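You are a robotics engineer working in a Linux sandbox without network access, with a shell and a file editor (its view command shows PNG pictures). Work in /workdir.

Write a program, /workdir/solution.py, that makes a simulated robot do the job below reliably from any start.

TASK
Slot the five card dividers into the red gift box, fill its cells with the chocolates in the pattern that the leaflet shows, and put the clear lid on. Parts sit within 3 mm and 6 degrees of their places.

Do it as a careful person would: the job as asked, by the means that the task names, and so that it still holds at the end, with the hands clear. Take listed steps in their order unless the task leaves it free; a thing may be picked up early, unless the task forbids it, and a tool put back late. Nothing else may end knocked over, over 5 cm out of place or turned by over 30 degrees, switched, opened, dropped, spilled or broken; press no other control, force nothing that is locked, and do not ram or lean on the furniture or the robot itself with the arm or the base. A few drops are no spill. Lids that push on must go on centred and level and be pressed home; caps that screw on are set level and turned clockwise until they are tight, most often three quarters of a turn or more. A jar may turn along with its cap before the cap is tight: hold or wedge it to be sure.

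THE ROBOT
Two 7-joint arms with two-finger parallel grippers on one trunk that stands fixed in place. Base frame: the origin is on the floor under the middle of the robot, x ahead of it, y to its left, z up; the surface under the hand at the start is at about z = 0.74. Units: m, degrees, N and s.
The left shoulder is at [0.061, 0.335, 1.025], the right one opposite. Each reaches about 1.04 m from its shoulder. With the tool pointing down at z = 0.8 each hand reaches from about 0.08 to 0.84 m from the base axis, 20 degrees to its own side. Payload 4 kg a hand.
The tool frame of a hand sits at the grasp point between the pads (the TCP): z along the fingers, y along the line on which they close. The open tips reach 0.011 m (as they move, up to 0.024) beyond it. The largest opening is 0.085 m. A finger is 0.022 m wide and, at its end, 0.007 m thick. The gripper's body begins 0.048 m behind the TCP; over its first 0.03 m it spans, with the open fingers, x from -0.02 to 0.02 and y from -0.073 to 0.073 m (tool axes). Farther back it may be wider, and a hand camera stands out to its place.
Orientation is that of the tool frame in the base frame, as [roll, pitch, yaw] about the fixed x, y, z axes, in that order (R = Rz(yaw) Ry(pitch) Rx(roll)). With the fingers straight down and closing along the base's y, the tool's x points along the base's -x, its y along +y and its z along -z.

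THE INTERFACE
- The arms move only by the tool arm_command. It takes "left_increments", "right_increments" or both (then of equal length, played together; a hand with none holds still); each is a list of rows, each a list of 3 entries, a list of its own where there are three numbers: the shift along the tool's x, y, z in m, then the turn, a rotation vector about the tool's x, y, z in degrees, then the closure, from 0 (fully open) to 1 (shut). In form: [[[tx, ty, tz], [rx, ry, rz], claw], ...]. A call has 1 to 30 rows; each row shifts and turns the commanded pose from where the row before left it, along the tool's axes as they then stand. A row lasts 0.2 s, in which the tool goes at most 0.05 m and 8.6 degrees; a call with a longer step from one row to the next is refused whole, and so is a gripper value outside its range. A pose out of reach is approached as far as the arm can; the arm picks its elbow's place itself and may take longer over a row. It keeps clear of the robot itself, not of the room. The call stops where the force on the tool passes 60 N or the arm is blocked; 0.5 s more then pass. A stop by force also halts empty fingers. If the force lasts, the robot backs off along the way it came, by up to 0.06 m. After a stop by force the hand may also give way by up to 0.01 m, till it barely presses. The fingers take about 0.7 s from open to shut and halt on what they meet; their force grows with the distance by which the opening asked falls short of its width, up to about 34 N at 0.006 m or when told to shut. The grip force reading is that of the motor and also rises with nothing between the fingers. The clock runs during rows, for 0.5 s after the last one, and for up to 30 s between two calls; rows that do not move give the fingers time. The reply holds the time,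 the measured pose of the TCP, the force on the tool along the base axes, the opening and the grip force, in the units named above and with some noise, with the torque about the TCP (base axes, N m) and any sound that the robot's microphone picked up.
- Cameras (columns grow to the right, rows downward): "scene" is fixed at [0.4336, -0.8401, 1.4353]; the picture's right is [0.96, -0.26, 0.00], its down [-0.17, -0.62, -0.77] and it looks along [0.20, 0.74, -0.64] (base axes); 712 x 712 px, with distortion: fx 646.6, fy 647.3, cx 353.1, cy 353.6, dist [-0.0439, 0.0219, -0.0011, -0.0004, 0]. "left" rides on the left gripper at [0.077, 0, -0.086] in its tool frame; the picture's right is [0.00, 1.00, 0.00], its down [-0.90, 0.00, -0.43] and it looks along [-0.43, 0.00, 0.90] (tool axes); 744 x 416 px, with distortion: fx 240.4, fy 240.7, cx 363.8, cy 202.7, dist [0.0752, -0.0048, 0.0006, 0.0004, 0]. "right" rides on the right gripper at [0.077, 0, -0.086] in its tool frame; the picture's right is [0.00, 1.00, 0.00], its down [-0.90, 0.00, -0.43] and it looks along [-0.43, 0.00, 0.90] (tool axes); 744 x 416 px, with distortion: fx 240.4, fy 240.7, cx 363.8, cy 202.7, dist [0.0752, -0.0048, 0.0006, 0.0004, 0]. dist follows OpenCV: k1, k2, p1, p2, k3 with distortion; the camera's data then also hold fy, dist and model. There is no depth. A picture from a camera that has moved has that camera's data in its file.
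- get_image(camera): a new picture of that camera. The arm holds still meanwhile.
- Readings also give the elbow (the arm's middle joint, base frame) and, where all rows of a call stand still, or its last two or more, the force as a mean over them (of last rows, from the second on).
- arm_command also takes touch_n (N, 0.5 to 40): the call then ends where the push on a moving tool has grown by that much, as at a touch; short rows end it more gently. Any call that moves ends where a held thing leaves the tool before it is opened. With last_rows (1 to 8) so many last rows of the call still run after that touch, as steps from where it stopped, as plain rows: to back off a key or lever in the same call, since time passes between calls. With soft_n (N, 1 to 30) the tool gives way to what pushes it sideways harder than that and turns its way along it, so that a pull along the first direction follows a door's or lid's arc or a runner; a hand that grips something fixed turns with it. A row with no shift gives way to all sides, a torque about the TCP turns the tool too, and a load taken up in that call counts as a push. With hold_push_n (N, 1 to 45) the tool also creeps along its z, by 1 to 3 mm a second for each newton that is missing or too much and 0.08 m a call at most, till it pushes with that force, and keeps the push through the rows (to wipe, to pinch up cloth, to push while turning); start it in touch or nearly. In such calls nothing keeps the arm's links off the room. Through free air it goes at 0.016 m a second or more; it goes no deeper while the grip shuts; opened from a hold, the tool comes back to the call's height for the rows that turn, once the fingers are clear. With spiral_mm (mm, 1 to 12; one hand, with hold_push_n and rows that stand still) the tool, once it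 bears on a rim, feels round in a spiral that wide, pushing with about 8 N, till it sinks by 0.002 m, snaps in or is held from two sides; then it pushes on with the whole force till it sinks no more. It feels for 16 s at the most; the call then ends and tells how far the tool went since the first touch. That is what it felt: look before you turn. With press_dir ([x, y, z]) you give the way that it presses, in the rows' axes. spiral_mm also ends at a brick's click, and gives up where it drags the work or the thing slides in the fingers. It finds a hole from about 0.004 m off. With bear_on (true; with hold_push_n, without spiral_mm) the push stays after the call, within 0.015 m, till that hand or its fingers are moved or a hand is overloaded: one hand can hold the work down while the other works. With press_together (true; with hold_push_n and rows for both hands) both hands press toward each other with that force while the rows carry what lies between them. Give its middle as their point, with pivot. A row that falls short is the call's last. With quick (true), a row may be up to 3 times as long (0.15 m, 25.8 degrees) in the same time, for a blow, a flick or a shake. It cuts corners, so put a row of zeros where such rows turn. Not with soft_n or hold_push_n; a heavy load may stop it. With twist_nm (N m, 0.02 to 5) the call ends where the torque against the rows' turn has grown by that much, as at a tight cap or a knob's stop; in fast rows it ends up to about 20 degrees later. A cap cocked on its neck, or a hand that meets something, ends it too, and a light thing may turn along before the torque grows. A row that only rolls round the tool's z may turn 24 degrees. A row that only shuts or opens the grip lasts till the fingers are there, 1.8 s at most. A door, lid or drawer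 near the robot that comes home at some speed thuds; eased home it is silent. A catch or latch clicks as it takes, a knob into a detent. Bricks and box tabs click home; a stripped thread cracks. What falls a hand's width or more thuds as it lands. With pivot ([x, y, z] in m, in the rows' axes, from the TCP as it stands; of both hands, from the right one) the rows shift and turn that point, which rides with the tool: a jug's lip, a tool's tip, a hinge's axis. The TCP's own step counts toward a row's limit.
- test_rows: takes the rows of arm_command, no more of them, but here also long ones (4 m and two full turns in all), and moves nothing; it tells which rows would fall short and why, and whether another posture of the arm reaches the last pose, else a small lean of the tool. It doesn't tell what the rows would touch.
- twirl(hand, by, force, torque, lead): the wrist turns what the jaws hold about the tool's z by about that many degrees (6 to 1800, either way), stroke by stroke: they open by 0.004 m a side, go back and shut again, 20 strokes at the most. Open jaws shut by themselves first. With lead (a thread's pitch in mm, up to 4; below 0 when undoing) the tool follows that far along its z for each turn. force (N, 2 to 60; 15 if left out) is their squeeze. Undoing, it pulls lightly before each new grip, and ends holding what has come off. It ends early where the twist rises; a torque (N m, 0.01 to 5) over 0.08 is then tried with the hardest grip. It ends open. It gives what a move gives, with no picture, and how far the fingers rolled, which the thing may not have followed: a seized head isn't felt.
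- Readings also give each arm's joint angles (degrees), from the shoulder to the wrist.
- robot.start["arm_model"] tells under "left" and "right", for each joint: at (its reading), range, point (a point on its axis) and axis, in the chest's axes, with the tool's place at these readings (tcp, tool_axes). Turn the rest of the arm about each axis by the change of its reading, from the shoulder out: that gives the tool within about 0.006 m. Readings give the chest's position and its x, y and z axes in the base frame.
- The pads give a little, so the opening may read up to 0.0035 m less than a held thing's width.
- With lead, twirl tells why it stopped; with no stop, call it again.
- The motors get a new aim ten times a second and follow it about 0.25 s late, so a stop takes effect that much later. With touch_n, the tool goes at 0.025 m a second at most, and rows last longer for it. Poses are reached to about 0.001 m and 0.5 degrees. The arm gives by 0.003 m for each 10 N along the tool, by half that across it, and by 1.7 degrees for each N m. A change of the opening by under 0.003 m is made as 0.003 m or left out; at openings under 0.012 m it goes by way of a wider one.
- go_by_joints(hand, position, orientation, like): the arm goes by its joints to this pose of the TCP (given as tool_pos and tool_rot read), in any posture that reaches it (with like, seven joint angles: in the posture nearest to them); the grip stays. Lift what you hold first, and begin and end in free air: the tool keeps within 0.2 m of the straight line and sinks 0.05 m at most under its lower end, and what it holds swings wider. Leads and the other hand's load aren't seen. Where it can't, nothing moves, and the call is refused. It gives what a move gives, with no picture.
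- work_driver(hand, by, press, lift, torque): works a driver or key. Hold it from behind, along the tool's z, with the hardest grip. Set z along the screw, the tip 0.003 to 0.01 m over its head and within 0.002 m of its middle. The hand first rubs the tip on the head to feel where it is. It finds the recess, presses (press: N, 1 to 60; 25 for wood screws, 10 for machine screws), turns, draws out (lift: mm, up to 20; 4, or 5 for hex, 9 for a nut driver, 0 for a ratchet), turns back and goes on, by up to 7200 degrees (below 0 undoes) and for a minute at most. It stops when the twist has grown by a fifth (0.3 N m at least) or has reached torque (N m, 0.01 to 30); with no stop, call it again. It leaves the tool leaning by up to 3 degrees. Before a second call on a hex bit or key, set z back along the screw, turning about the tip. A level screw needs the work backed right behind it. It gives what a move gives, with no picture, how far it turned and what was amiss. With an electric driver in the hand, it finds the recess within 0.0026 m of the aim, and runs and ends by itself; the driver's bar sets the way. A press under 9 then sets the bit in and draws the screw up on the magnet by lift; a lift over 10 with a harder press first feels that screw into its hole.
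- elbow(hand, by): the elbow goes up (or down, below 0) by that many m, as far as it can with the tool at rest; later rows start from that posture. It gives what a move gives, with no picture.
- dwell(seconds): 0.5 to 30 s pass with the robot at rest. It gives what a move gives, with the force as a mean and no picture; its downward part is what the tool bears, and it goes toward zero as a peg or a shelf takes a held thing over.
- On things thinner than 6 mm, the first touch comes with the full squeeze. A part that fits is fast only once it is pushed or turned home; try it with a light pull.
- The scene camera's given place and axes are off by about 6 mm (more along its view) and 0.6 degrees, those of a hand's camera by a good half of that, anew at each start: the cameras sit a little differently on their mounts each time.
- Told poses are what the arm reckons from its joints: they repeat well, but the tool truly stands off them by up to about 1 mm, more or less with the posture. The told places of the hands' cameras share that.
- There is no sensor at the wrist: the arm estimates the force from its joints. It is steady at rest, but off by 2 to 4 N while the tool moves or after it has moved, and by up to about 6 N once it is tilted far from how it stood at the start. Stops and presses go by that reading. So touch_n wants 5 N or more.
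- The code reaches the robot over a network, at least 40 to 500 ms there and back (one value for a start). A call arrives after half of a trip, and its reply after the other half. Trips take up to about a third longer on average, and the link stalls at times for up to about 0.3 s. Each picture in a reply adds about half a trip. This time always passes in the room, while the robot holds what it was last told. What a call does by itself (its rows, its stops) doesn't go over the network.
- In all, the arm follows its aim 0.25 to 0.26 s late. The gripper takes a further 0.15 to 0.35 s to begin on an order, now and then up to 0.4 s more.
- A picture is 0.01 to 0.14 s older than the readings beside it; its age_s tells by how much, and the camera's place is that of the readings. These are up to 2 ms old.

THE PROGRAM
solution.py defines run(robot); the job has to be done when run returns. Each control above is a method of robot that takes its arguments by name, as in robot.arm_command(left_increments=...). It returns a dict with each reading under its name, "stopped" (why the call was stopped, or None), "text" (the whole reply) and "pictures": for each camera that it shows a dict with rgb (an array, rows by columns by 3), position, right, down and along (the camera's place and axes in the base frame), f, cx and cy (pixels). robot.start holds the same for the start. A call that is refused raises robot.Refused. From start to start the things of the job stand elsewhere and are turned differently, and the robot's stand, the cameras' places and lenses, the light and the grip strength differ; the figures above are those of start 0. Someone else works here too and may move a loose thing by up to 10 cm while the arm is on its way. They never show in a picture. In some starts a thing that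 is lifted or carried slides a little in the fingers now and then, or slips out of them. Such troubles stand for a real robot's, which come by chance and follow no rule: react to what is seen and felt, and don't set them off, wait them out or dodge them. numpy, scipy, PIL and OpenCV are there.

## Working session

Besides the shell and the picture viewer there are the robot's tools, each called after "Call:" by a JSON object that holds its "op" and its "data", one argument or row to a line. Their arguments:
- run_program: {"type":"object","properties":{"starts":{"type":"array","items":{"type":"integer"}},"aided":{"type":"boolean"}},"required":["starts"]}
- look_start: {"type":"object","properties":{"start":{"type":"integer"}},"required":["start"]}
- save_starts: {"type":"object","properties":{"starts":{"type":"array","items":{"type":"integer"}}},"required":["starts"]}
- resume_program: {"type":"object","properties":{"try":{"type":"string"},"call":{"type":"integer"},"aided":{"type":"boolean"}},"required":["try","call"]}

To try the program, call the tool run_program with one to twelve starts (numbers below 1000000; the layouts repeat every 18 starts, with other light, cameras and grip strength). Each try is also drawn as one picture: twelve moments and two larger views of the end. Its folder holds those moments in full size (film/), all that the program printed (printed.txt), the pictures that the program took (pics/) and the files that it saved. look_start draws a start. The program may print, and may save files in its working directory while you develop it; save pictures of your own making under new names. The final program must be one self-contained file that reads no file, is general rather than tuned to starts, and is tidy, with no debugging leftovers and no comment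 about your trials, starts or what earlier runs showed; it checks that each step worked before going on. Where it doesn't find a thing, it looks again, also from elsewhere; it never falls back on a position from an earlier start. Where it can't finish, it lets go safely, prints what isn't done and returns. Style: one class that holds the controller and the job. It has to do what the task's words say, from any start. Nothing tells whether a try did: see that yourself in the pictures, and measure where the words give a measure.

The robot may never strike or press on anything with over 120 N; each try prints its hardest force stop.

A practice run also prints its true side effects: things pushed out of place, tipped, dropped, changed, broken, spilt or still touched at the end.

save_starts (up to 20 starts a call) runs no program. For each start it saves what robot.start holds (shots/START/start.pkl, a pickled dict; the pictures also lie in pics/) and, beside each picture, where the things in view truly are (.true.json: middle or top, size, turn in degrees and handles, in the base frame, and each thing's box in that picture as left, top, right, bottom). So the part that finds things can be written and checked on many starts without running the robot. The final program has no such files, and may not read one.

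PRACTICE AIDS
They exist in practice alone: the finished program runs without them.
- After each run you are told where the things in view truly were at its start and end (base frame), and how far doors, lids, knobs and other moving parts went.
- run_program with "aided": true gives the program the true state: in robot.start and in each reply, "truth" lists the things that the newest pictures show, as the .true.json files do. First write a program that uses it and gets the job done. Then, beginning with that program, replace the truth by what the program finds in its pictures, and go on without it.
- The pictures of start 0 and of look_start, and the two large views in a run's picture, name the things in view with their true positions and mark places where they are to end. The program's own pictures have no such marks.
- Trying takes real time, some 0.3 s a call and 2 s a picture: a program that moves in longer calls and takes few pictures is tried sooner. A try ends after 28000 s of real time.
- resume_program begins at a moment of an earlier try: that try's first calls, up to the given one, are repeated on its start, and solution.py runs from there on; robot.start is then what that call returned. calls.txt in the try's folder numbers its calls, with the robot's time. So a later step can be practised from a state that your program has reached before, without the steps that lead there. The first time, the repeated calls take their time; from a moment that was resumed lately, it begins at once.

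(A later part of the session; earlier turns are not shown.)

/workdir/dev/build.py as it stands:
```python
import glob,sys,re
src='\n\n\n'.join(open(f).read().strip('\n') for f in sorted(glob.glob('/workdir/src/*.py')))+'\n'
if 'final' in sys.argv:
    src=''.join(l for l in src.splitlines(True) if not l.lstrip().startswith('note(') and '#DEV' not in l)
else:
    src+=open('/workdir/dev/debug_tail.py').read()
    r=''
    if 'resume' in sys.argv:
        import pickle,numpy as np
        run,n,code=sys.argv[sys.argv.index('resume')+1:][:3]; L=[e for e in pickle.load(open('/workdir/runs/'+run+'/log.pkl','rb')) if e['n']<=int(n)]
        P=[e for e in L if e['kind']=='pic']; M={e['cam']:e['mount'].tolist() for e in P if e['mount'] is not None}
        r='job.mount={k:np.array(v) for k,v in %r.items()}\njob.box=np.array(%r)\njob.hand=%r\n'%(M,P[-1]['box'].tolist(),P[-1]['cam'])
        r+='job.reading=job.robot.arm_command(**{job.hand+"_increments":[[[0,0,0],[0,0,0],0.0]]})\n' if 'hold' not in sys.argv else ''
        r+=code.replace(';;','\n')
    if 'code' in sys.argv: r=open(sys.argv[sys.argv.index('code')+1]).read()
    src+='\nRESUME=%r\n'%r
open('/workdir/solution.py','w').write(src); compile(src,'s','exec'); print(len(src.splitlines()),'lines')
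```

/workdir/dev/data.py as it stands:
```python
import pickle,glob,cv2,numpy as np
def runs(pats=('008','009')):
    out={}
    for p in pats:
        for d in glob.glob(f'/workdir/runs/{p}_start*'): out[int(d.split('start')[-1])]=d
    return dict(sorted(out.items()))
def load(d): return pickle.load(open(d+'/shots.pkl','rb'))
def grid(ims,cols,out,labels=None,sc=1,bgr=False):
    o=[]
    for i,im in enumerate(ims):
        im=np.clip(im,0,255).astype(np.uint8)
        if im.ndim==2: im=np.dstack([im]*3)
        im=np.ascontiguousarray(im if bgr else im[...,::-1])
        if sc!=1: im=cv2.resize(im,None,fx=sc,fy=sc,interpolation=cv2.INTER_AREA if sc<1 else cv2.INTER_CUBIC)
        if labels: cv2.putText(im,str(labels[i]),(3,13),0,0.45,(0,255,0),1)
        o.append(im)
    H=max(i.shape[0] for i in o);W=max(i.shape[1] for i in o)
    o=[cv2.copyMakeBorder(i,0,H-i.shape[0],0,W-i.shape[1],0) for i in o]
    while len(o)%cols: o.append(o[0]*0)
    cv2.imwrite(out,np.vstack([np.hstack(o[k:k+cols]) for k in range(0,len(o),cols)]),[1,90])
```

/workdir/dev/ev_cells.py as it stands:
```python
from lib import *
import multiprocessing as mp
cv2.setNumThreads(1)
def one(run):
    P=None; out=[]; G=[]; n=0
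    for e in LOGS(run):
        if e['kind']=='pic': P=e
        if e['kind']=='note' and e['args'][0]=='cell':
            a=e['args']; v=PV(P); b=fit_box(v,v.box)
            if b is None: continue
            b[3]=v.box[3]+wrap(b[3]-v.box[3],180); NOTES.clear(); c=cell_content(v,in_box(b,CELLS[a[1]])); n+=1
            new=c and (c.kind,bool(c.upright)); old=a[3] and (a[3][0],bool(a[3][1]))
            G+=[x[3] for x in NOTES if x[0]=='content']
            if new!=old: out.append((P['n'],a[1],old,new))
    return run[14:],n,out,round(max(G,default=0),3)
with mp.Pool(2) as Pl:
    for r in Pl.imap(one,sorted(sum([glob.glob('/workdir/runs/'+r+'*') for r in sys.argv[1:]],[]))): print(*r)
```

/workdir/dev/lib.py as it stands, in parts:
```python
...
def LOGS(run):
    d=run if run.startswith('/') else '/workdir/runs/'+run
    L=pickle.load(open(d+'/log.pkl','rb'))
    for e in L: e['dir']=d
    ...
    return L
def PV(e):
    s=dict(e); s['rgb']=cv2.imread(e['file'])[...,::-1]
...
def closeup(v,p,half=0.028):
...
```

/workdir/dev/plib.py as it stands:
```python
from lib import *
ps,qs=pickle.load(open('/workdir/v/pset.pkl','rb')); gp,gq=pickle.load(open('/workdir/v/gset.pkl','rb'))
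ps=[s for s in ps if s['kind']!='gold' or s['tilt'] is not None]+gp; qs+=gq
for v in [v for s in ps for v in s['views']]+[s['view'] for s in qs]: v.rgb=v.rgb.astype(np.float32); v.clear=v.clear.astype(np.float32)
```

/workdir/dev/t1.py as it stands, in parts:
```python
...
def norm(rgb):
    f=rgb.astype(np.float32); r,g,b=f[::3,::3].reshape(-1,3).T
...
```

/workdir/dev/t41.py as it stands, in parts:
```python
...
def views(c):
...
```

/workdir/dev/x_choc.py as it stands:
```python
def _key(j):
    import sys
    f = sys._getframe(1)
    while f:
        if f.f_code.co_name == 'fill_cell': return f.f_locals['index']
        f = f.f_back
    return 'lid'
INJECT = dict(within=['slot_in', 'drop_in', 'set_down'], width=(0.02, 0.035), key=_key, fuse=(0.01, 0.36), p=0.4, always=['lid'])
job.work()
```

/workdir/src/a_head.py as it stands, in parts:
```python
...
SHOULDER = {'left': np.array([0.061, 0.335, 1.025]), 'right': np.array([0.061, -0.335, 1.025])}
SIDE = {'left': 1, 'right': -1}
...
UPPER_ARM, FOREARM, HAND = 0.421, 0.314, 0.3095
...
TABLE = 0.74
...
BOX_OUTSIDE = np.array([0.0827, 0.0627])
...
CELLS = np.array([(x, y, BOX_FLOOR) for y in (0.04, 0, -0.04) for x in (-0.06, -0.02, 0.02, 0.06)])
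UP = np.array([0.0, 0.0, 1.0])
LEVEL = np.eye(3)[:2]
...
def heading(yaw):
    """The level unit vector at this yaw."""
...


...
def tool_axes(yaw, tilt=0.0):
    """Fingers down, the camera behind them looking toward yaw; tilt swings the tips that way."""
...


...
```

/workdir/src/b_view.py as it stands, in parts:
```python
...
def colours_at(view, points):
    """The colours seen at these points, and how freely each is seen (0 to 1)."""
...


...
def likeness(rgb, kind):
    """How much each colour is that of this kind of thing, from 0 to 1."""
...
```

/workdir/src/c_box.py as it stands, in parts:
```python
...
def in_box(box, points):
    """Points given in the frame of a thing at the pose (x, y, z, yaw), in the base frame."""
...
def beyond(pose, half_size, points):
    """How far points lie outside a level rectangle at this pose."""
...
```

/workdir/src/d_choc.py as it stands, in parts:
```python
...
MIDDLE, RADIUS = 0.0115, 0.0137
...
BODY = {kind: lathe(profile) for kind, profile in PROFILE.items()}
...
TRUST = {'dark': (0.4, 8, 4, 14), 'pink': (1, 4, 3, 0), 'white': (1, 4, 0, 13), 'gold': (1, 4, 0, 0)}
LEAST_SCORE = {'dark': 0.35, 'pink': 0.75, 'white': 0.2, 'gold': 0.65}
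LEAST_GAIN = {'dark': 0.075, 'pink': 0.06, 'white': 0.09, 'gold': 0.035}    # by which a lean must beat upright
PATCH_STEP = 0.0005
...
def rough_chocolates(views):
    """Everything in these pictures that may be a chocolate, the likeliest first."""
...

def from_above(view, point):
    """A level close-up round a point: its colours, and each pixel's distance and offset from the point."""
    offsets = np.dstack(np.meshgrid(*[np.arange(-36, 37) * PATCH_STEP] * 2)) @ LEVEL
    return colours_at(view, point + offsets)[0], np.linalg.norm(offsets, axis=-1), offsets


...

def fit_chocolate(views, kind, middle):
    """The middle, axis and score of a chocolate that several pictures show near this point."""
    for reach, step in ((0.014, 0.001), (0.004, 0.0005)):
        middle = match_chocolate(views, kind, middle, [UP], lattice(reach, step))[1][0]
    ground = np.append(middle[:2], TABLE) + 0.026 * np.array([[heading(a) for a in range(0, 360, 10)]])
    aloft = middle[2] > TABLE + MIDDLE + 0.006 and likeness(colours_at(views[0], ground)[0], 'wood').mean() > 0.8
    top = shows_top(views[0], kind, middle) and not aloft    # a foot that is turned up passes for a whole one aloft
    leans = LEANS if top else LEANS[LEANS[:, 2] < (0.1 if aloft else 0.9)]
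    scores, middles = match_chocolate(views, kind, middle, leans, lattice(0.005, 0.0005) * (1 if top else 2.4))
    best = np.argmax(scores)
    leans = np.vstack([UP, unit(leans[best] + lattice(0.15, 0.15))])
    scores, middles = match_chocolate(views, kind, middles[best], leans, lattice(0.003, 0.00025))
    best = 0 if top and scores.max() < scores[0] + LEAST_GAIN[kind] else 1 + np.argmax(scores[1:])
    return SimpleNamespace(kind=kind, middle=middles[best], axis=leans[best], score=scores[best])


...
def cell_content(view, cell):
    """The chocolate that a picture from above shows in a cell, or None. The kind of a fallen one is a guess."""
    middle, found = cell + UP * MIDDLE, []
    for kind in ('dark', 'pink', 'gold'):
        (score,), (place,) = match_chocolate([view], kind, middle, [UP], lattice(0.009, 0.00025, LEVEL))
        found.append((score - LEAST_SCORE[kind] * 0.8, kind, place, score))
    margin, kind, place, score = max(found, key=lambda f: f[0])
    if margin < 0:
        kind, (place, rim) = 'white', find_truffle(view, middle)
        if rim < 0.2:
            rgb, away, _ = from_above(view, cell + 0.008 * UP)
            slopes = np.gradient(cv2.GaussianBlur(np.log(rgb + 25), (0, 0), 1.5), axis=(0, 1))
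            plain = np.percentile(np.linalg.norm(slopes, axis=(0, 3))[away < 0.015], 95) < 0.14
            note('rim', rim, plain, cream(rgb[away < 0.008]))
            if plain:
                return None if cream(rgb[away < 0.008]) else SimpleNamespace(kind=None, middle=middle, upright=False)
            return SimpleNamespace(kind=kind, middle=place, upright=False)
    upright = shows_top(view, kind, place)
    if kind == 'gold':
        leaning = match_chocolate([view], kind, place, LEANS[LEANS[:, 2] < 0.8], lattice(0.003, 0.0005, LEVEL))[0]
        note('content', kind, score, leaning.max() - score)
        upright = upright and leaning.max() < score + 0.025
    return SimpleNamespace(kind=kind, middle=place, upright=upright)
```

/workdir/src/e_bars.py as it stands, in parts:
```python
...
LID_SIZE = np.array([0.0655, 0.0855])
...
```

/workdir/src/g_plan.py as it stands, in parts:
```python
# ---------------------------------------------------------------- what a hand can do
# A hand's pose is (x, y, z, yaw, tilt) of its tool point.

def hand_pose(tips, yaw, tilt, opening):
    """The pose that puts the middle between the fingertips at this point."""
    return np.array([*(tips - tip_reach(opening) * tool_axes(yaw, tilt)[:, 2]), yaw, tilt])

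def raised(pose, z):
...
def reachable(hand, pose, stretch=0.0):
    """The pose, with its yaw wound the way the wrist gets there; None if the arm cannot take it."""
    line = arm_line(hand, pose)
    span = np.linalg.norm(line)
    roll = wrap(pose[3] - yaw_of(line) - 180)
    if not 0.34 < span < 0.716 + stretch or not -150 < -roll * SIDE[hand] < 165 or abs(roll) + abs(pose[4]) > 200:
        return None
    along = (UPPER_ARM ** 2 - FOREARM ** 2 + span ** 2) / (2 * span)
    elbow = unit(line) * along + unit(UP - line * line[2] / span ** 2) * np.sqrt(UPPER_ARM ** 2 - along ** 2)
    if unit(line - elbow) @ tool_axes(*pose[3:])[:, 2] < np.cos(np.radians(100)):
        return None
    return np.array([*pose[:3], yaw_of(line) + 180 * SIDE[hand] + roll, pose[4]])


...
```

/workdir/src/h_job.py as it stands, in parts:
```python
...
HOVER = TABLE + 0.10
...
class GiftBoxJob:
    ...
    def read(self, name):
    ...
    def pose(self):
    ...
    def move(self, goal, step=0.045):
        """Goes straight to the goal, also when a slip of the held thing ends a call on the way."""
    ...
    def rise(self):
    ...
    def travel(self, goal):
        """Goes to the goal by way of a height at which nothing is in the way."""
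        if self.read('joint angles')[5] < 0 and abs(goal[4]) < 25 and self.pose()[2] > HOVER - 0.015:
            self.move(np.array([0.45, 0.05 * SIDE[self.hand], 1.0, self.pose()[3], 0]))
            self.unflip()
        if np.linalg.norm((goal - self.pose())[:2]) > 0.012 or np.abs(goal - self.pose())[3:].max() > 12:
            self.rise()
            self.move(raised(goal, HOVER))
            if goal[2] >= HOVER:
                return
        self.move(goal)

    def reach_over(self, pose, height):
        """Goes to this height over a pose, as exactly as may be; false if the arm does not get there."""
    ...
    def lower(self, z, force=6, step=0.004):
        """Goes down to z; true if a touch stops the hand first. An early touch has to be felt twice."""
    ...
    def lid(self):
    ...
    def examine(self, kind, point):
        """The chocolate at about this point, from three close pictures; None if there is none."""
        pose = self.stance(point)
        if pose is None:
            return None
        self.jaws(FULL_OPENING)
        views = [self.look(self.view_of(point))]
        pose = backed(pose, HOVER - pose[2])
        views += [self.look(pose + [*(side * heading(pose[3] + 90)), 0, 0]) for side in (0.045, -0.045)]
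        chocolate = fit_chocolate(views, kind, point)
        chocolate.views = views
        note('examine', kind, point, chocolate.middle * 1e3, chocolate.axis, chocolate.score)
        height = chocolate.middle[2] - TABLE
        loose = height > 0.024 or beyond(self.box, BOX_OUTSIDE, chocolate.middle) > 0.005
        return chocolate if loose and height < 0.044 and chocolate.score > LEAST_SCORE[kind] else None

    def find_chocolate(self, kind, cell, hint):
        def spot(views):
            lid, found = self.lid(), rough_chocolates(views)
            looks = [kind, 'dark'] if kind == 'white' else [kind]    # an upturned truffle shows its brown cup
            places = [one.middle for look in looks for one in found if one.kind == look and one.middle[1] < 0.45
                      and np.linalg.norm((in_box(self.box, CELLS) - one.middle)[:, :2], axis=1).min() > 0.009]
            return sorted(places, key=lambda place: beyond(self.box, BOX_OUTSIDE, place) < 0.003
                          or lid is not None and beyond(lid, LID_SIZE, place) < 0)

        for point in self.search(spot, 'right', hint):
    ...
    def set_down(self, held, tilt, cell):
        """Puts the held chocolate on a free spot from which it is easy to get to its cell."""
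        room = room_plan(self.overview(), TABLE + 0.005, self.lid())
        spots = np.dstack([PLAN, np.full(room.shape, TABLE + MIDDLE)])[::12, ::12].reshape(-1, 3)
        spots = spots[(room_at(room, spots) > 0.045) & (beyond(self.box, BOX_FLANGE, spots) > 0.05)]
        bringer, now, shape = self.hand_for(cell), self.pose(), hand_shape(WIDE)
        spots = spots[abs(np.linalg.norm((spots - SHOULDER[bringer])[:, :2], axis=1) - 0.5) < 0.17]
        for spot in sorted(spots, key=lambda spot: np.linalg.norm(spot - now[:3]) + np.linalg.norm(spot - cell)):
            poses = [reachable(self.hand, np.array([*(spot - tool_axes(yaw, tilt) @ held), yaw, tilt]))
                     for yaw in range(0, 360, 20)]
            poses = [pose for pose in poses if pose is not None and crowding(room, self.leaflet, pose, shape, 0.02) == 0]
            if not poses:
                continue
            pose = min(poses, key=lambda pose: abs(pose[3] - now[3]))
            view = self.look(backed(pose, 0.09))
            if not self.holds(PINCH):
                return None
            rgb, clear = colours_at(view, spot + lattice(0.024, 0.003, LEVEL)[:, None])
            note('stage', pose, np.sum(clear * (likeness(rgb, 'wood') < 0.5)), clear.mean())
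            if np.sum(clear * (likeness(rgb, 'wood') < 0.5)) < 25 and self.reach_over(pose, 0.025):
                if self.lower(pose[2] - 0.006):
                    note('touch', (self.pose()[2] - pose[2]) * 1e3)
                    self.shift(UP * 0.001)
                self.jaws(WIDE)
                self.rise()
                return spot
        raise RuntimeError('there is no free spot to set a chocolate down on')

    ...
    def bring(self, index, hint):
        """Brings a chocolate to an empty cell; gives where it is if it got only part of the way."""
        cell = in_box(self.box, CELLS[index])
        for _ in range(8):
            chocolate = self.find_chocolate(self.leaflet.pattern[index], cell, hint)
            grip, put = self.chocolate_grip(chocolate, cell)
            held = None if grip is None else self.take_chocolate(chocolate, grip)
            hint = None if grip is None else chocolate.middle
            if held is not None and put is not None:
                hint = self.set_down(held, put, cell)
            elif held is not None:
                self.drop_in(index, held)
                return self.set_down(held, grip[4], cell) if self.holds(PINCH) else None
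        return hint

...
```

View /workdir/v/a.jpg

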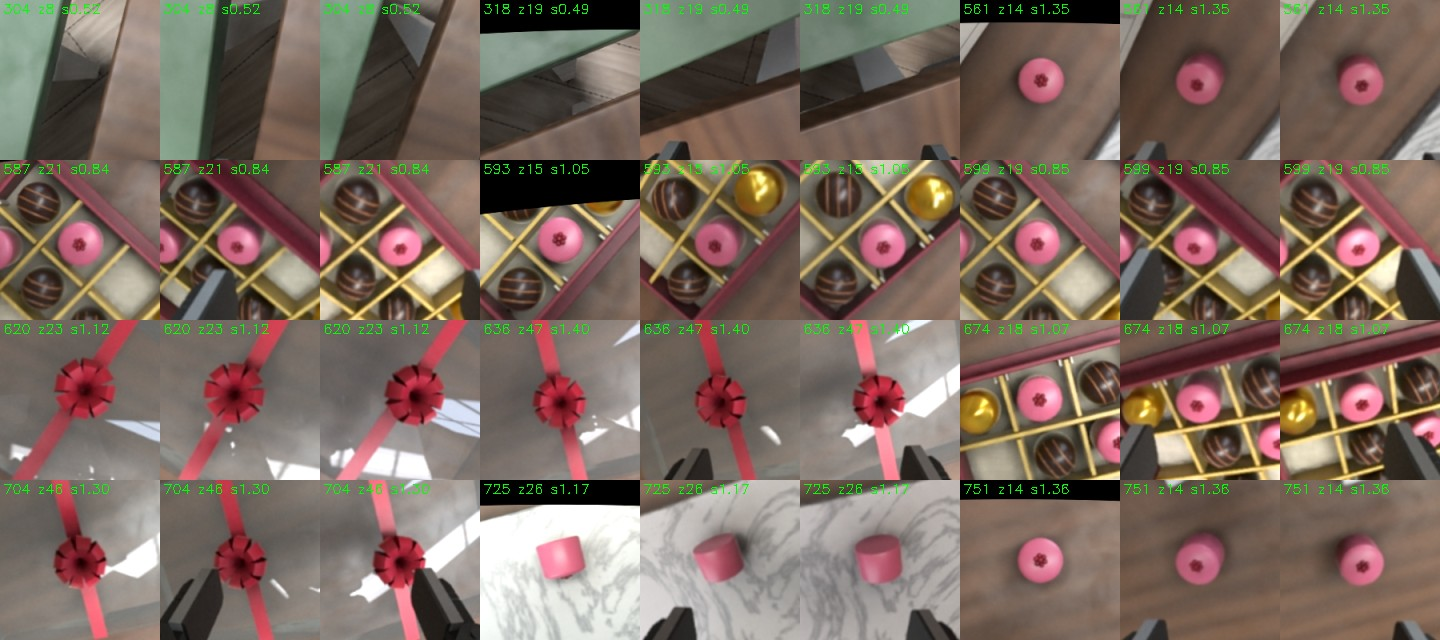

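```bash
cd /workdir/dev; cat > t81.py <<'E'
from plib import *
def f(v,m):
    rgb,away,_=from_above(v,m+0.005*UP); r=rgb[(away>0.005)&(away<0.01)]+3
    g=np.append(m[:2], TABLE) + 0.026 * np.array([[heading(a) for a in range(0, 360, 10)]]); c,cl=colours_at(v,g)
    return np.median(np.log(r[:,0]/r[:,1])), np.median(np.log(r[:,2]/r[:,1])),likeness(c,'dark').mean(),(likeness(c,'wood')+likeness(c,'marble')).clip(0,1).mean()
for k in BODY:
    F=np.array([f(s['views'][0],s['c']) for s in ps if s['kind']==k and s['c'] is not None and beyond(s['box'],BOX_OUTSIDE,s['c'])>0]); print(k,*[np.round(np.percentile(x,[0,5,50,95,100]),2) for x in F.T])
for run,k in (('037_start132','dark'),('037_start141','dark'),('037_start133','pink'),('037_start138','pink'),('037_start140','pink'),('037_start141','pink')):
    P=[];o=[]
    for e in LOGS(run):
        if e['kind']=='pic': P.append(e)
        if e['kind']=='note' and e['args'][0]=='examine' and e['args'][1]==k and e['args'][5]>LEAST_SCORE[k] and e['n']<950:
            m=e['args'][3]/1e3
            if not any(np.linalg.norm((np.array(t['centre'])-m)[:2])<0.012 for t in P[-1]['truth'] if 'choc' in t['name']): o.append(np.round([e['args'][5],*f(PV(P[-3]),m)],2).tolist())
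    print(run,k,o[:9])
E
python t81.py; grep -h "robot's body" ../runs/03[3-7]*/notes.txt | wc -l; grep -l "robot's body" ../runs/03[3-7]*/notes.txt; cat > t82.py <<'E'
from lib import *
for h in SIDE:
  o=set()
  for run in sorted(sum([glob.glob('/workdir/runs/%03d*'%r) for r in range(33,38)],[])):
    L=LOGS(run); hand=None
    for i,e in enumerate(L):
        if e['kind']=='pic': hand=e['cam']
        if e['kind']=='note' and e['args'][0]=='stage' and hand==h and abs(e['args'][1][4])>35 and e['n']<1300:
            p=e['args'][1]; w=p[:3]-HAND*tool_axes(*p[3:])[:,2]; bad=any(x['kind']=='note' and x['args'][0] in('TEXT','STOPPED') and 'INJ' not in x['line'] and 'sound' not in x['line'].lower() for x in L[i-4:i+4])
            o.add((round(w[0]/2,2)*2,round(w[1]/2,2)*2,bad))
  print(h,[('%.2f %.2f%s'%(x,y,'!'*b)) for x,y,b in sorted(o)])
E
python t82.py
```

```text
dark [0.03 0.26 0.37 0.44 0.5 ] [-0.29 -0.27 -0.2  -0.08  0.03] [0.   0.   0.   0.03 0.15] [0.68 0.96 1.   1.   1.  ]
gold [0.04 0.21 0.27 0.31 0.32] [-1.41 -1.33 -1.25 -1.12 -0.54] [0.   0.   0.   0.02 0.05] [0.97 0.99 1.   1.   1.  ]
pink [0.35 0.4  0.62 0.7  0.73] [0.13 0.14 0.19 0.24 0.25] [0.   0.   0.   0.07 0.31] [0.76 0.94 1.   1.   1.  ]
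white [-0.05  0.02  0.05  0.28  0.33] [-0.24 -0.21 -0.17 -0.12 -0.09] [0.   0.   0.   0.08 0.16] [0.97 0.98 1.   1.   1.  ]
037_start132 dark [[0.52, 0.07, -0.11, 0.28, 0.59], [0.49, 0.08, -0.08, 0.34, 0.52], [0.52, 0.09, -0.13, 0.41, 0.43], [0.49, 0.07, -0.08, 0.41, 0.43], [0.48, 0.06, -0.1, 0.4, 0.39], [0.5, 0.12, -0.14, 0.59, 0.45], [0.49, 0.08, -0.11, 0.46, 0.4], [0.49, 0.07, -0.1, 0.51, 0.33], [0.5, 0.09, -0.11, 0.51, 0.34]]
037_start141 dark [[0.41, 0.09, -0.17, 0.52, 0.54], [0.46, 0.11, -0.17, 0.28, 0.59], [0.43, 0.15, -0.16, 0.24, 0.73], [0.52, 0.13, -0.17, 0.25, 0.6], [0.44, 0.2, -0.2, 0.23, 0.7], [0.49, 0.03, -0.17, 0.22, 0.33]]
037_start133 pink [[1.12, 1.45, 0.34, 0.0, 0.56], [1.4, 1.43, 0.33, 0.0, 0.56], [1.3, 1.32, 0.28, 0.0, 0.57]]
037_start138 pink [[0.98, 1.41, 0.31, 0.01, 0.57], [1.24, 1.29, 0.24, 0.0, 0.62], [1.33, 1.3, 0.26, 0.0, 0.58]]
037_start140 pink [[0.86, 1.46, 0.34, 0.19, 0.58], [1.38, 1.45, 0.42, 0.0, 0.64], [1.28, 1.43, 0.3, 0.0, 0.58]]
037_start141 pink [[1.06, 1.56, 0.33, 0.0, 0.52], [1.39, 1.53, 0.32, 0.0, 0.5], [1.21, 1.53, 0.31, 0.01, 0.71]]
169
../runs/034_start139/notes.txt
../runs/035_start123/notes.txt
../runs/035_start126/notes.txt
../runs/035_start133/notes.txt
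../runs/035_start139/notes.txt
../runs/037_start138/notes.txt
left ['0.18 0.02!', '0.20 0.00!', '0.20 0.02!', '0.22 -0.04!', '0.22 -0.02!', '0.22 0.00!', '0.22 0.02!', '0.22 0.06!', '0.24 -0.04!', '0.24 -0.02!', '0.24 0.00!', '0.24 0.02!', '0.24 0.04!', '0.24 0.06!', '0.26 -0.02!', '0.26 0.02!', '0.30 -0.02!', '0.32 0.06', '0.32 0.54', '0.34 0.50!', '0.34 0.54!', '0.34 0.58!', '0.36 0.20', '0.36 0.48!', '0.36 0.50!', '0.36 0.58!', '0.38 0.22!', '0.38 0.48!', '0.38 0.54!', '0.38 0.58!', '0.40 0.62!', '0.42 0.48', '0.44 0.62!', '0.58 0.56!', '0.62 0.40']
right ['0.10 0.00!', '0.12 -0.02', '0.12 0.00', '0.12 0.00!', '0.12 0.02', '0.14 -0.02', '0.14 -0.02!', '0.14 0.00', '0.14 0.00!', '0.14 0.02', '0.14 0.04', '0.14 0.06', '0.14 0.10', '0.14 0.10!', '0.14 0.12', '0.14 0.28!', '0.14 0.30!', '0.16 -0.02!', '0.16 0.00!', '0.16 0.02', '0.16 0.06', '0.16 0.08', '0.16 0.14', '0.16 0.30!', '0.16 0.34!', '0.18 0.00', '0.18 0.10', '0.18 0.14', '0.20 -0.04', '0.20 -0.04!', '0.20 -0.02', '0.20 -0.02!', '0.20 0.00', '0.20 0.00!', '0.20 0.02', '0.20 0.04', '0.20 0.06', '0.20 0.12', '0.20 0.14', '0.20 0.28!', '0.20 0.30!', '0.20 0.32!', '0.20 0.34!', '0.22 -0.04', '0.22 -0.02', '0.22 -0.00', '0.22 0.04', '0.22 0.04!', '0.22 0.08', '0.22 0.10', '0.22 0.26!', '0.24 -0.06', '0.24 -0.02', '0.24 0.02', '0.24 0.06', '0.24 0.08', '0.24 0.10', '0.24 0.10!', '0.24 0.12!', '0.24 0.18', '0.24 0.20', '0.24 0.22', '0.24 0.24', '0.24 0.30!', '0.26 0.08', '0.26 0.18', '0.26 0.20', '0.26 0.22', '0.26 0.30', '0.26 0.34', '0.28 -0.06', '0.28 0.02', '0.28 0.14', '0.28 0.14!', '0.28 0.16', '0.28 0.18', '0.28 0.26', '0.30 0.04', '0.30 0.04!', '0.30 0.28', '0.32 -0.56', '0.32 -0.00', '0.32 0.20', '0.36 -0.50!', '0.36 0.20', '0.38 -0.36', '0.40 -0.26!', '0.40 -0.22', '0.42 -0.36', '0.42 -0.36!', '0.42 -0.34!',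 '0.42 -0.32', '0.42 -0.30', '0.42 -0.30!', '0.42 -0.28', '0.42 -0.28!', '0.42 -0.26', '0.42 0.04', '0.44 -0.40', '0.44 -0.40!', '0.44 -0.30', '0.48 -0.18', '0.54 -0.34', '0.56 -0.68', '0.58 -0.64']
```

```bash
cd /workdir/dev; cat > t83.py <<'E'
from lib import *
for run in sorted(sum([glob.glob('/workdir/runs/%03d*'%r) for r in range(18,38)],[])):
    try: L=LOGS(run)
    except Exception: continue
    what=None;k=0;o=[]
    for e in L:
        if e['kind']!='note': continue
        a=e['args']
        if a[0]=='bite': what=a[1]; k+=1
        if a[0]=='gripped': what='choc'; k+=1
        if a[0]=='STOPPED' and 'held' in a[1] and 'INJ' not in a[1]: o.append((k,what))
    if k>12: print(run[14:].replace('_start','/'),k,o or '',end=' | ')
E
python t83.py
```

```text
020/0 25  | 020/1 22  | 020/13 21 [(11, 'choc'), (13, 'choc')] | 020/2 21  | 023/40 21 [(5, 'short divider'), (12, 'choc')] | 023/44 18  | 023/47 18  | 023/49 23 [(5, 'short divider')] | 023/50 19  | 026/55 19  | 026/56 21 [(9, 'choc')] | 026/57 19  | 026/59 19  | 026/60 21  | 026/61 18  | 026/63 18  | 026/66 22  | 026/69 18  | 026/70 19  | 026/71 19  | 027/76 18  | 032/106 17 [(1, 'long divider'), (15, 'short divider')] | 033/120 29  | 033/121 20  | 033/122 19  | 033/123 20 [(1, 'long divider'), (1, 'long divider')] | 033/124 20 [(4, 'short divider'), (18, 'choc')] | 033/125 19  | 033/126 21 [(7, 'choc')] | 033/127 20  | 033/128 19  | 033/129 20  | 033/130 20  | 033/131 23  | 034/132 191 [(86, 'choc'), (138, 'choc'), (163, 'choc'), (166, 'choc')] | 034/133 34  | 034/135 24  | 034/138 24  | 034/139 28 [(13, 'choc')] | 035/123 16 [(12, 'choc'), (15, 'choc')] | 035/126 29 [(5, 'short divider'), (8, 'choc')] | 035/129 16 [(10, 'choc'), (11, 'choc')] | 035/133 28  | 035/134 28  | 035/139 26  | 037/132 149 [(3, 'short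 divider')] | 037/133 23  | 037/134 23  | 037/138 21  | 037/140 22 [(1, 'long divider')] | 037/141 29  | 
```

```bash
cd /workdir; python - <<'E'
p='src/d_choc.py'; s=open(p).read()
s=s.replace('''def fit_chocolate(views, kind, middle):
    """The middle, axis and score of a chocolate that several pictures show near this point."""
''','''def ground_share(view, middle, kind):
    """How much of the table round a chocolate looks like this kind of thing."""
    rgb, away, _ = from_above(view, np.append(middle[:2], TABLE), 0.027)
    return likeness(rgb[abs(away - 0.026) < 0.001], kind).mean()


def is_chocolate(view, fit):
    """Whether a fit is good, and neither the lid's red bow nor a piece of something bigger that is dark."""
    rgb, away, _ = from_above(view, fit.middle)
    bow = likeness(rgb[away < 0.01], 'berry').mean() > 0.6
    gap = fit.score < 0.6 and ground_share(view, fit.middle, 'dark') > 0.2
    return fit.score > LEAST_SCORE[fit.kind] and not bow and not gap


def fit_chocolate(views, kind, middle):
    """The middle, axis and score of a chocolate that several pictures show near this point."""
''')
s=s.replace('''    ground = np.append(middle[:2], TABLE) + 0.026 * np.array([[heading(a) for a in range(0, 360, 10)]])
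    aloft = middle[2] > TABLE + MIDDLE + 0.006 and likeness(colours_at(views[0], ground)[0], 'wood').mean() > 0.8
''','''    aloft = middle[2] > TABLE + MIDDLE + 0.006 and ground_share(views[0], middle, 'wood') > 0.8
''')
s=s.replace('''def from_above(view, point):''','''def from_above(view, point, reach=0.018):''')
s=s.replace('''    offsets = np.dstack(np.meshgrid(*[np.arange(-36, 37) * PATCH_STEP] * 2)) @ LEVEL
''','''    offsets = np.dstack(np.meshgrid(*[np.arange(-reach, reach + 1e-6, PATCH_STEP)] * 2)) @ LEVEL
''')
open(p,'w').write(s)

p='src/g_plan.py'; s=open(p).read()
s=s.replace('''    along = (UPPER_ARM ** 2 - FOREARM''','''    x, y, _ = SHOULDER[hand] + line
    if abs(pose[4]) > USUAL_TILT and (x < 0.31 or y > 0.38 or y * SIDE[hand] < -0.05):    # the trunk and the wall
        return None
    along = (UPPER_ARM ** 2 - FOREARM''')
s=s.replace('''# A hand's pose is (x, y, z, yaw, tilt) of its tool point.
''','''# A hand's pose is (x, y, z, yaw, tilt) of its tool point.

USUAL_TILT = 36    # beyond this the wrist swings far out

''')
open(p,'w').write(s)

p='src/h_job.py'; s=open(p).read()
s=s.replace('''            self.rise()
            self.move(raised(goal, HOVER))
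            if goal[2] >= HOVER:''','''            self.rise()
            if abs(goal - self.pose())[3] > 25:    # a hand that leans far is brought up before it turns
                for end in (self.pose(), goal):
                    if USUAL_TILT < abs(end[4]) < 70:
                        self.move(raised(np.append(end[:4], 25 * np.sign(end[4])), HOVER))
            self.move(raised(goal, HOVER))
            if goal[2] >= HOVER:''')
s=s.replace("height < 0.044 and chocolate.score > LEAST_SCORE[kind] else None","height < 0.044 and is_chocolate(views[0], chocolate) else None")
s=s.replace('''            lid, found = self.lid(), rough_chocolates(views)
            looks = [kind, 'dark'] if kind == 'white' else [kind]    # an upturned truffle shows its brown cup
            places = [one.middle for look in looks for one in found if one.kind == look and one.middle[1] < 0.45
                      and np.linalg.norm((in_box(self.box, CELLS) - one.middle)[:, :2], axis=1).min() > 0.009]
            return sorted(places, key=lambda place: beyond(self.box, BOX_OUTSIDE, place) < 0.003
                          or lid is not None and beyond(lid, LID_SIZE, place) < 0)
''','''            lid, found = self.lid(), rough_chocolates(views)
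            looks = [kind, 'dark'] if kind == 'white' else [kind]    # an upturned truffle shows its brown cup
            places = [one.middle for look in looks for one in found if one.kind == look and -0.52 < one.middle[1] < 0.46
                      and np.linalg.norm((in_box(self.box, CELLS) - one.middle)[:, :2], axis=1).min() > 0.009
                      and not (look == 'pink' and lid is not None and beyond(lid, LID_SIZE, one.middle) < 0)]
            return sorted(places, key=lambda place: beyond(self.box, BOX_OUTSIDE, place) < 0.003)
''')
s=s.replace('''            hint = None if grip is None else chocolate.middle
            if held is not None and put is not None:
''','''            hint = chocolate.middle if grip is not None and hint is None else None
            if held is not None and put is not None:
''')
s=s.replace('''        for spot in sorted(spots, key=lambda spot: np.linalg.norm(spot - now[:3]) + np.linalg.norm(spot - cell)):
            poses = [reachable(self.hand, np.array([*(spot - tool_axes(yaw, tilt) @ held), yaw, tilt]))
''','''        spots = sorted(spots, key=lambda spot: np.linalg.norm(spot - now[:3]) + np.linalg.norm(spot - cell))
        for lean, spot in product((tilt, tilt / 2), spots):
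            poses = [reachable(self.hand, np.array([*(spot - tool_axes(yaw, lean) @ held), yaw, lean]))
''')
open(p,'w').write(s)
E
cd dev; cat > t84.py <<'E'
from lib import *
import multiprocessing as mp
cv2.setNumThreads(1)
def one(run):
    P=[];o=[];n=0
    for e in LOGS(run):
        if e['kind']=='pic': P.append(e)
        if e['kind']=='note' and e['args'][0]=='examine' and e['args'][5]>LEAST_SCORE[e['args'][1]] and e['n']<950:
            m=e['args'][3]/1e3; n+=1
            if not is_chocolate(PV(P[-3]),SimpleNamespace(kind=e['args'][1],middle=m,score=e['args'][5])):
                o.append((e['n'],e['args'][1],any(np.linalg.norm((np.array(t['centre'])-m)[:2])<0.012 for t in P[-1]['truth'] if 'choc' in t['name'] or 'truf' in t['name'])))
    return run[14:],n,len(o),[x for x in o if x[2]]
with mp.Pool(2) as Pl: print(*Pl.map(one,sorted(glob.glob('/workdir/runs/03[37]*'))))
E
python t84.py
```

```text
('033_start120', 12, 0, []) ('033_start121', 14, 0, []) ('033_start122', 13, 0, []) ('033_start123', 12, 0, []) ('033_start124', 13, 0, []) ('033_start125', 13, 0, []) ('033_start126', 15, 0, []) ('033_start127', 13, 0, []) ('033_start128', 13, 0, []) ('033_start129', 13, 0, []) ('033_start130', 15, 1, []) ('033_start131', 13, 0, []) ('037_start132', 47, 43, []) ('037_start133', 23, 3, []) ('037_start134', 17, 0, []) ('037_start138', 19, 3, []) ('037_start140', 19, 4, [(296, 'dark', True)]) ('037_start141', 26, 9, [])
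```

```bash
cd /workdir/dev; cat > t85.py <<'E'
from lib import *
ims=[];lab=[]
for run,ns in (('037_start140',[296]),('033_start130',range(2000))):
    P=[]
    for e in LOGS(run):
        if e['kind']=='pic': P.append(e)
        if e['kind']=='note' and e['args'][0]=='examine' and e['n'] in ns and e['args'][5]>LEAST_SCORE[e['args'][1]]:
            a=e['args']; m=a[3]/1e3
            if is_chocolate(PV(P[-3]),SimpleNamespace(kind=a[1],middle=m,score=a[5])): continue
            print(e['line'],ground_share(PV(P[-3]),m,'dark'))
            for p in P[-3:]: ims.append(closeup(PV(p),m,0.05)); lab.append('%d z%d s%.2f'%(e['n'],a[3][2]-740,a[5]))
grid(ims,6,'/workdir/v/a.jpg',lab,0.9)
E
python t85.py
```

```text
examine dark [0.764, -0.289, 0.757] [782.8, -307.0, 749.5] [0.02, 0.361, -0.932] 0.4 0.27176854
examine dark [0.71, -0.504, 0.757] [730.9, -520.4, 734.2] [-0.732, 0.153, -0.664] 0.38 0.5100907
```

View /workdir/v/a.jpg

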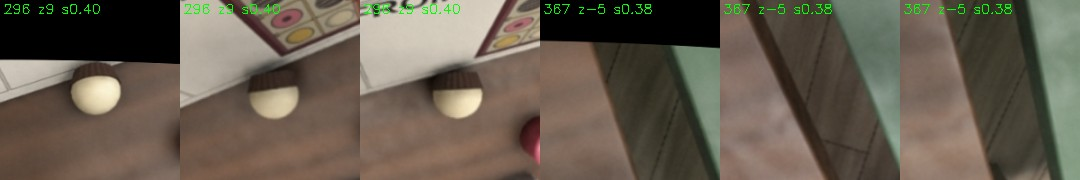

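```bash
cd /workdir; python - <<'E'
p='src/d_choc.py'; s=open(p).read()
s=s.replace("    return likeness(rgb[abs(away - 0.026) < 0.001], kind).mean()","    return np.mean((likeness(rgb, kind) * rgb.any(-1))[abs(away - 0.026) < 0.001])")
s=s.replace("LEAST_SCORE = {'dark': 0.35","LEAST_SCORE = {'dark': 0.44")
open(p,'w').write(s)
E
cd dev; python ev_q.py | grep -v "^('pink"; python ev_cells.py 033 | grep -v "\[\]"; python - <<'E'
from lib import *
S=[]
for run in glob.glob('/workdir/runs/037*'):
    for e in LOGS(run):
        if e['kind']=='note' and e['args'][0]=='examine' and e['args'][1]=='dark' and e['args'][4][2]>0.99: S.append(e['args'][5])
print(np.round(sorted(S),2))
E
cd ..; python dev/build.py code dev/x_choc.py
```

```text
('dark', 'down') 14 / 14 err [ 1.3 11.3] {'dark': 3, 'white': 1, None: 10}
('dark', 'side') 16 / 16 err [2.4 8. ] {'dark': 13, 'white': 3}
('dark', 'up') 75 / 76 err [ 1.  22.9] {'dark': 75, 'white': 1}
      (195, 5, ('white', False)) [0.117, 0.0, 1.0]
('gold', 'down') 8 / 8 err [0. 0.] {'gold': 5, 'white': 3}
('gold', 'lean') 2 / 4 err [0. 0.] {'gold': 4}
      (387, 39, ('gold', np.True_)) [1.003, -0.046]
      (388, 39, ('gold', np.True_)) [1.03, -0.004]
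('gold', 'side') 11 / 12 err [0. 0.] {'gold': 12}
      (425, 66, ('gold', np.True_)) [0.812, 0.009]
('gold', 'up') 40 / 40 err [1.4 1.7] {'gold': 40}
('white', 'down') 10 / 10 err [1.7 3.4] {'dark': 4, 'white': 6}
('white', 'side') 6 / 6 err [1.8 2.1] {'white': 6}
('white', 'up') 64 / 64 err [1.2 2.4] {'white': 64}
(None, 'none') 93 / 94 err [0. 0.] {None: 94}
      (316, None, (None, False)) [0.007, 1.0, 0.0]
gold gains up [-0.042 -0.04  -0.021 -0.017 -0.013 -0.013] others [-0.046 -0.004  0.009  0.04   0.049  0.05   0.052  0.061  0.07   0.091  0.098  0.109  0.11   0.118  0.124  0.127  0.129  0.136  0.143  0.206  0.222]
033_start123 36 [(345, 11, None, (None, False))] -0.073
[0.23 0.58 0.59 0.62 0.62 0.63 0.66 0.66 0.67 0.67 0.68 0.69 0.69 0.69 0.7  0.7  0.7  0.73 0.74 0.75 0.75 0.75 0.79 0.79 0.79 0.81 0.82 0.83 0.83 0.85 0.87 0.91]
1741 lines
```

```bash
cd /workdir; sed -i 's/score - LEAST_SCORE\[kind\] \* 0.8, kind/score + 0.15 - LEAST_SCORE[kind], kind/' src/d_choc.py; grep -n "examine dark" runs/037_start132/notes.txt | head -5 | cut -c1-150; python dev/build.py code dev/x_choc.py
```

```text
42:190 examine dark [0.678, 0.183, 0.757] [685.6, 186.8, 753.5] [0.0, 0.0, 1.0] 0.835
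49:216 examine dark [0.811, -0.046, 0.757] [817.7, -58.1, 752.3] [0.0, 0.0, 1.0] 0.682
54:241 examine dark [0.608, 0.004, 0.752] [608.5, 3.0, 752.5] [0.0, 0.0, 1.0] 0.809
61:273 examine dark [0.807, -0.174, 0.757] [817.3, -173.1, 751.0] [0.0, 0.0, 1.0] 0.232
62:279 examine dark [0.752, -0.345, 0.757] [760.1, -350.6, 752.0] [0.0, 0.0, 1.0] 0.874
1741 lines
```

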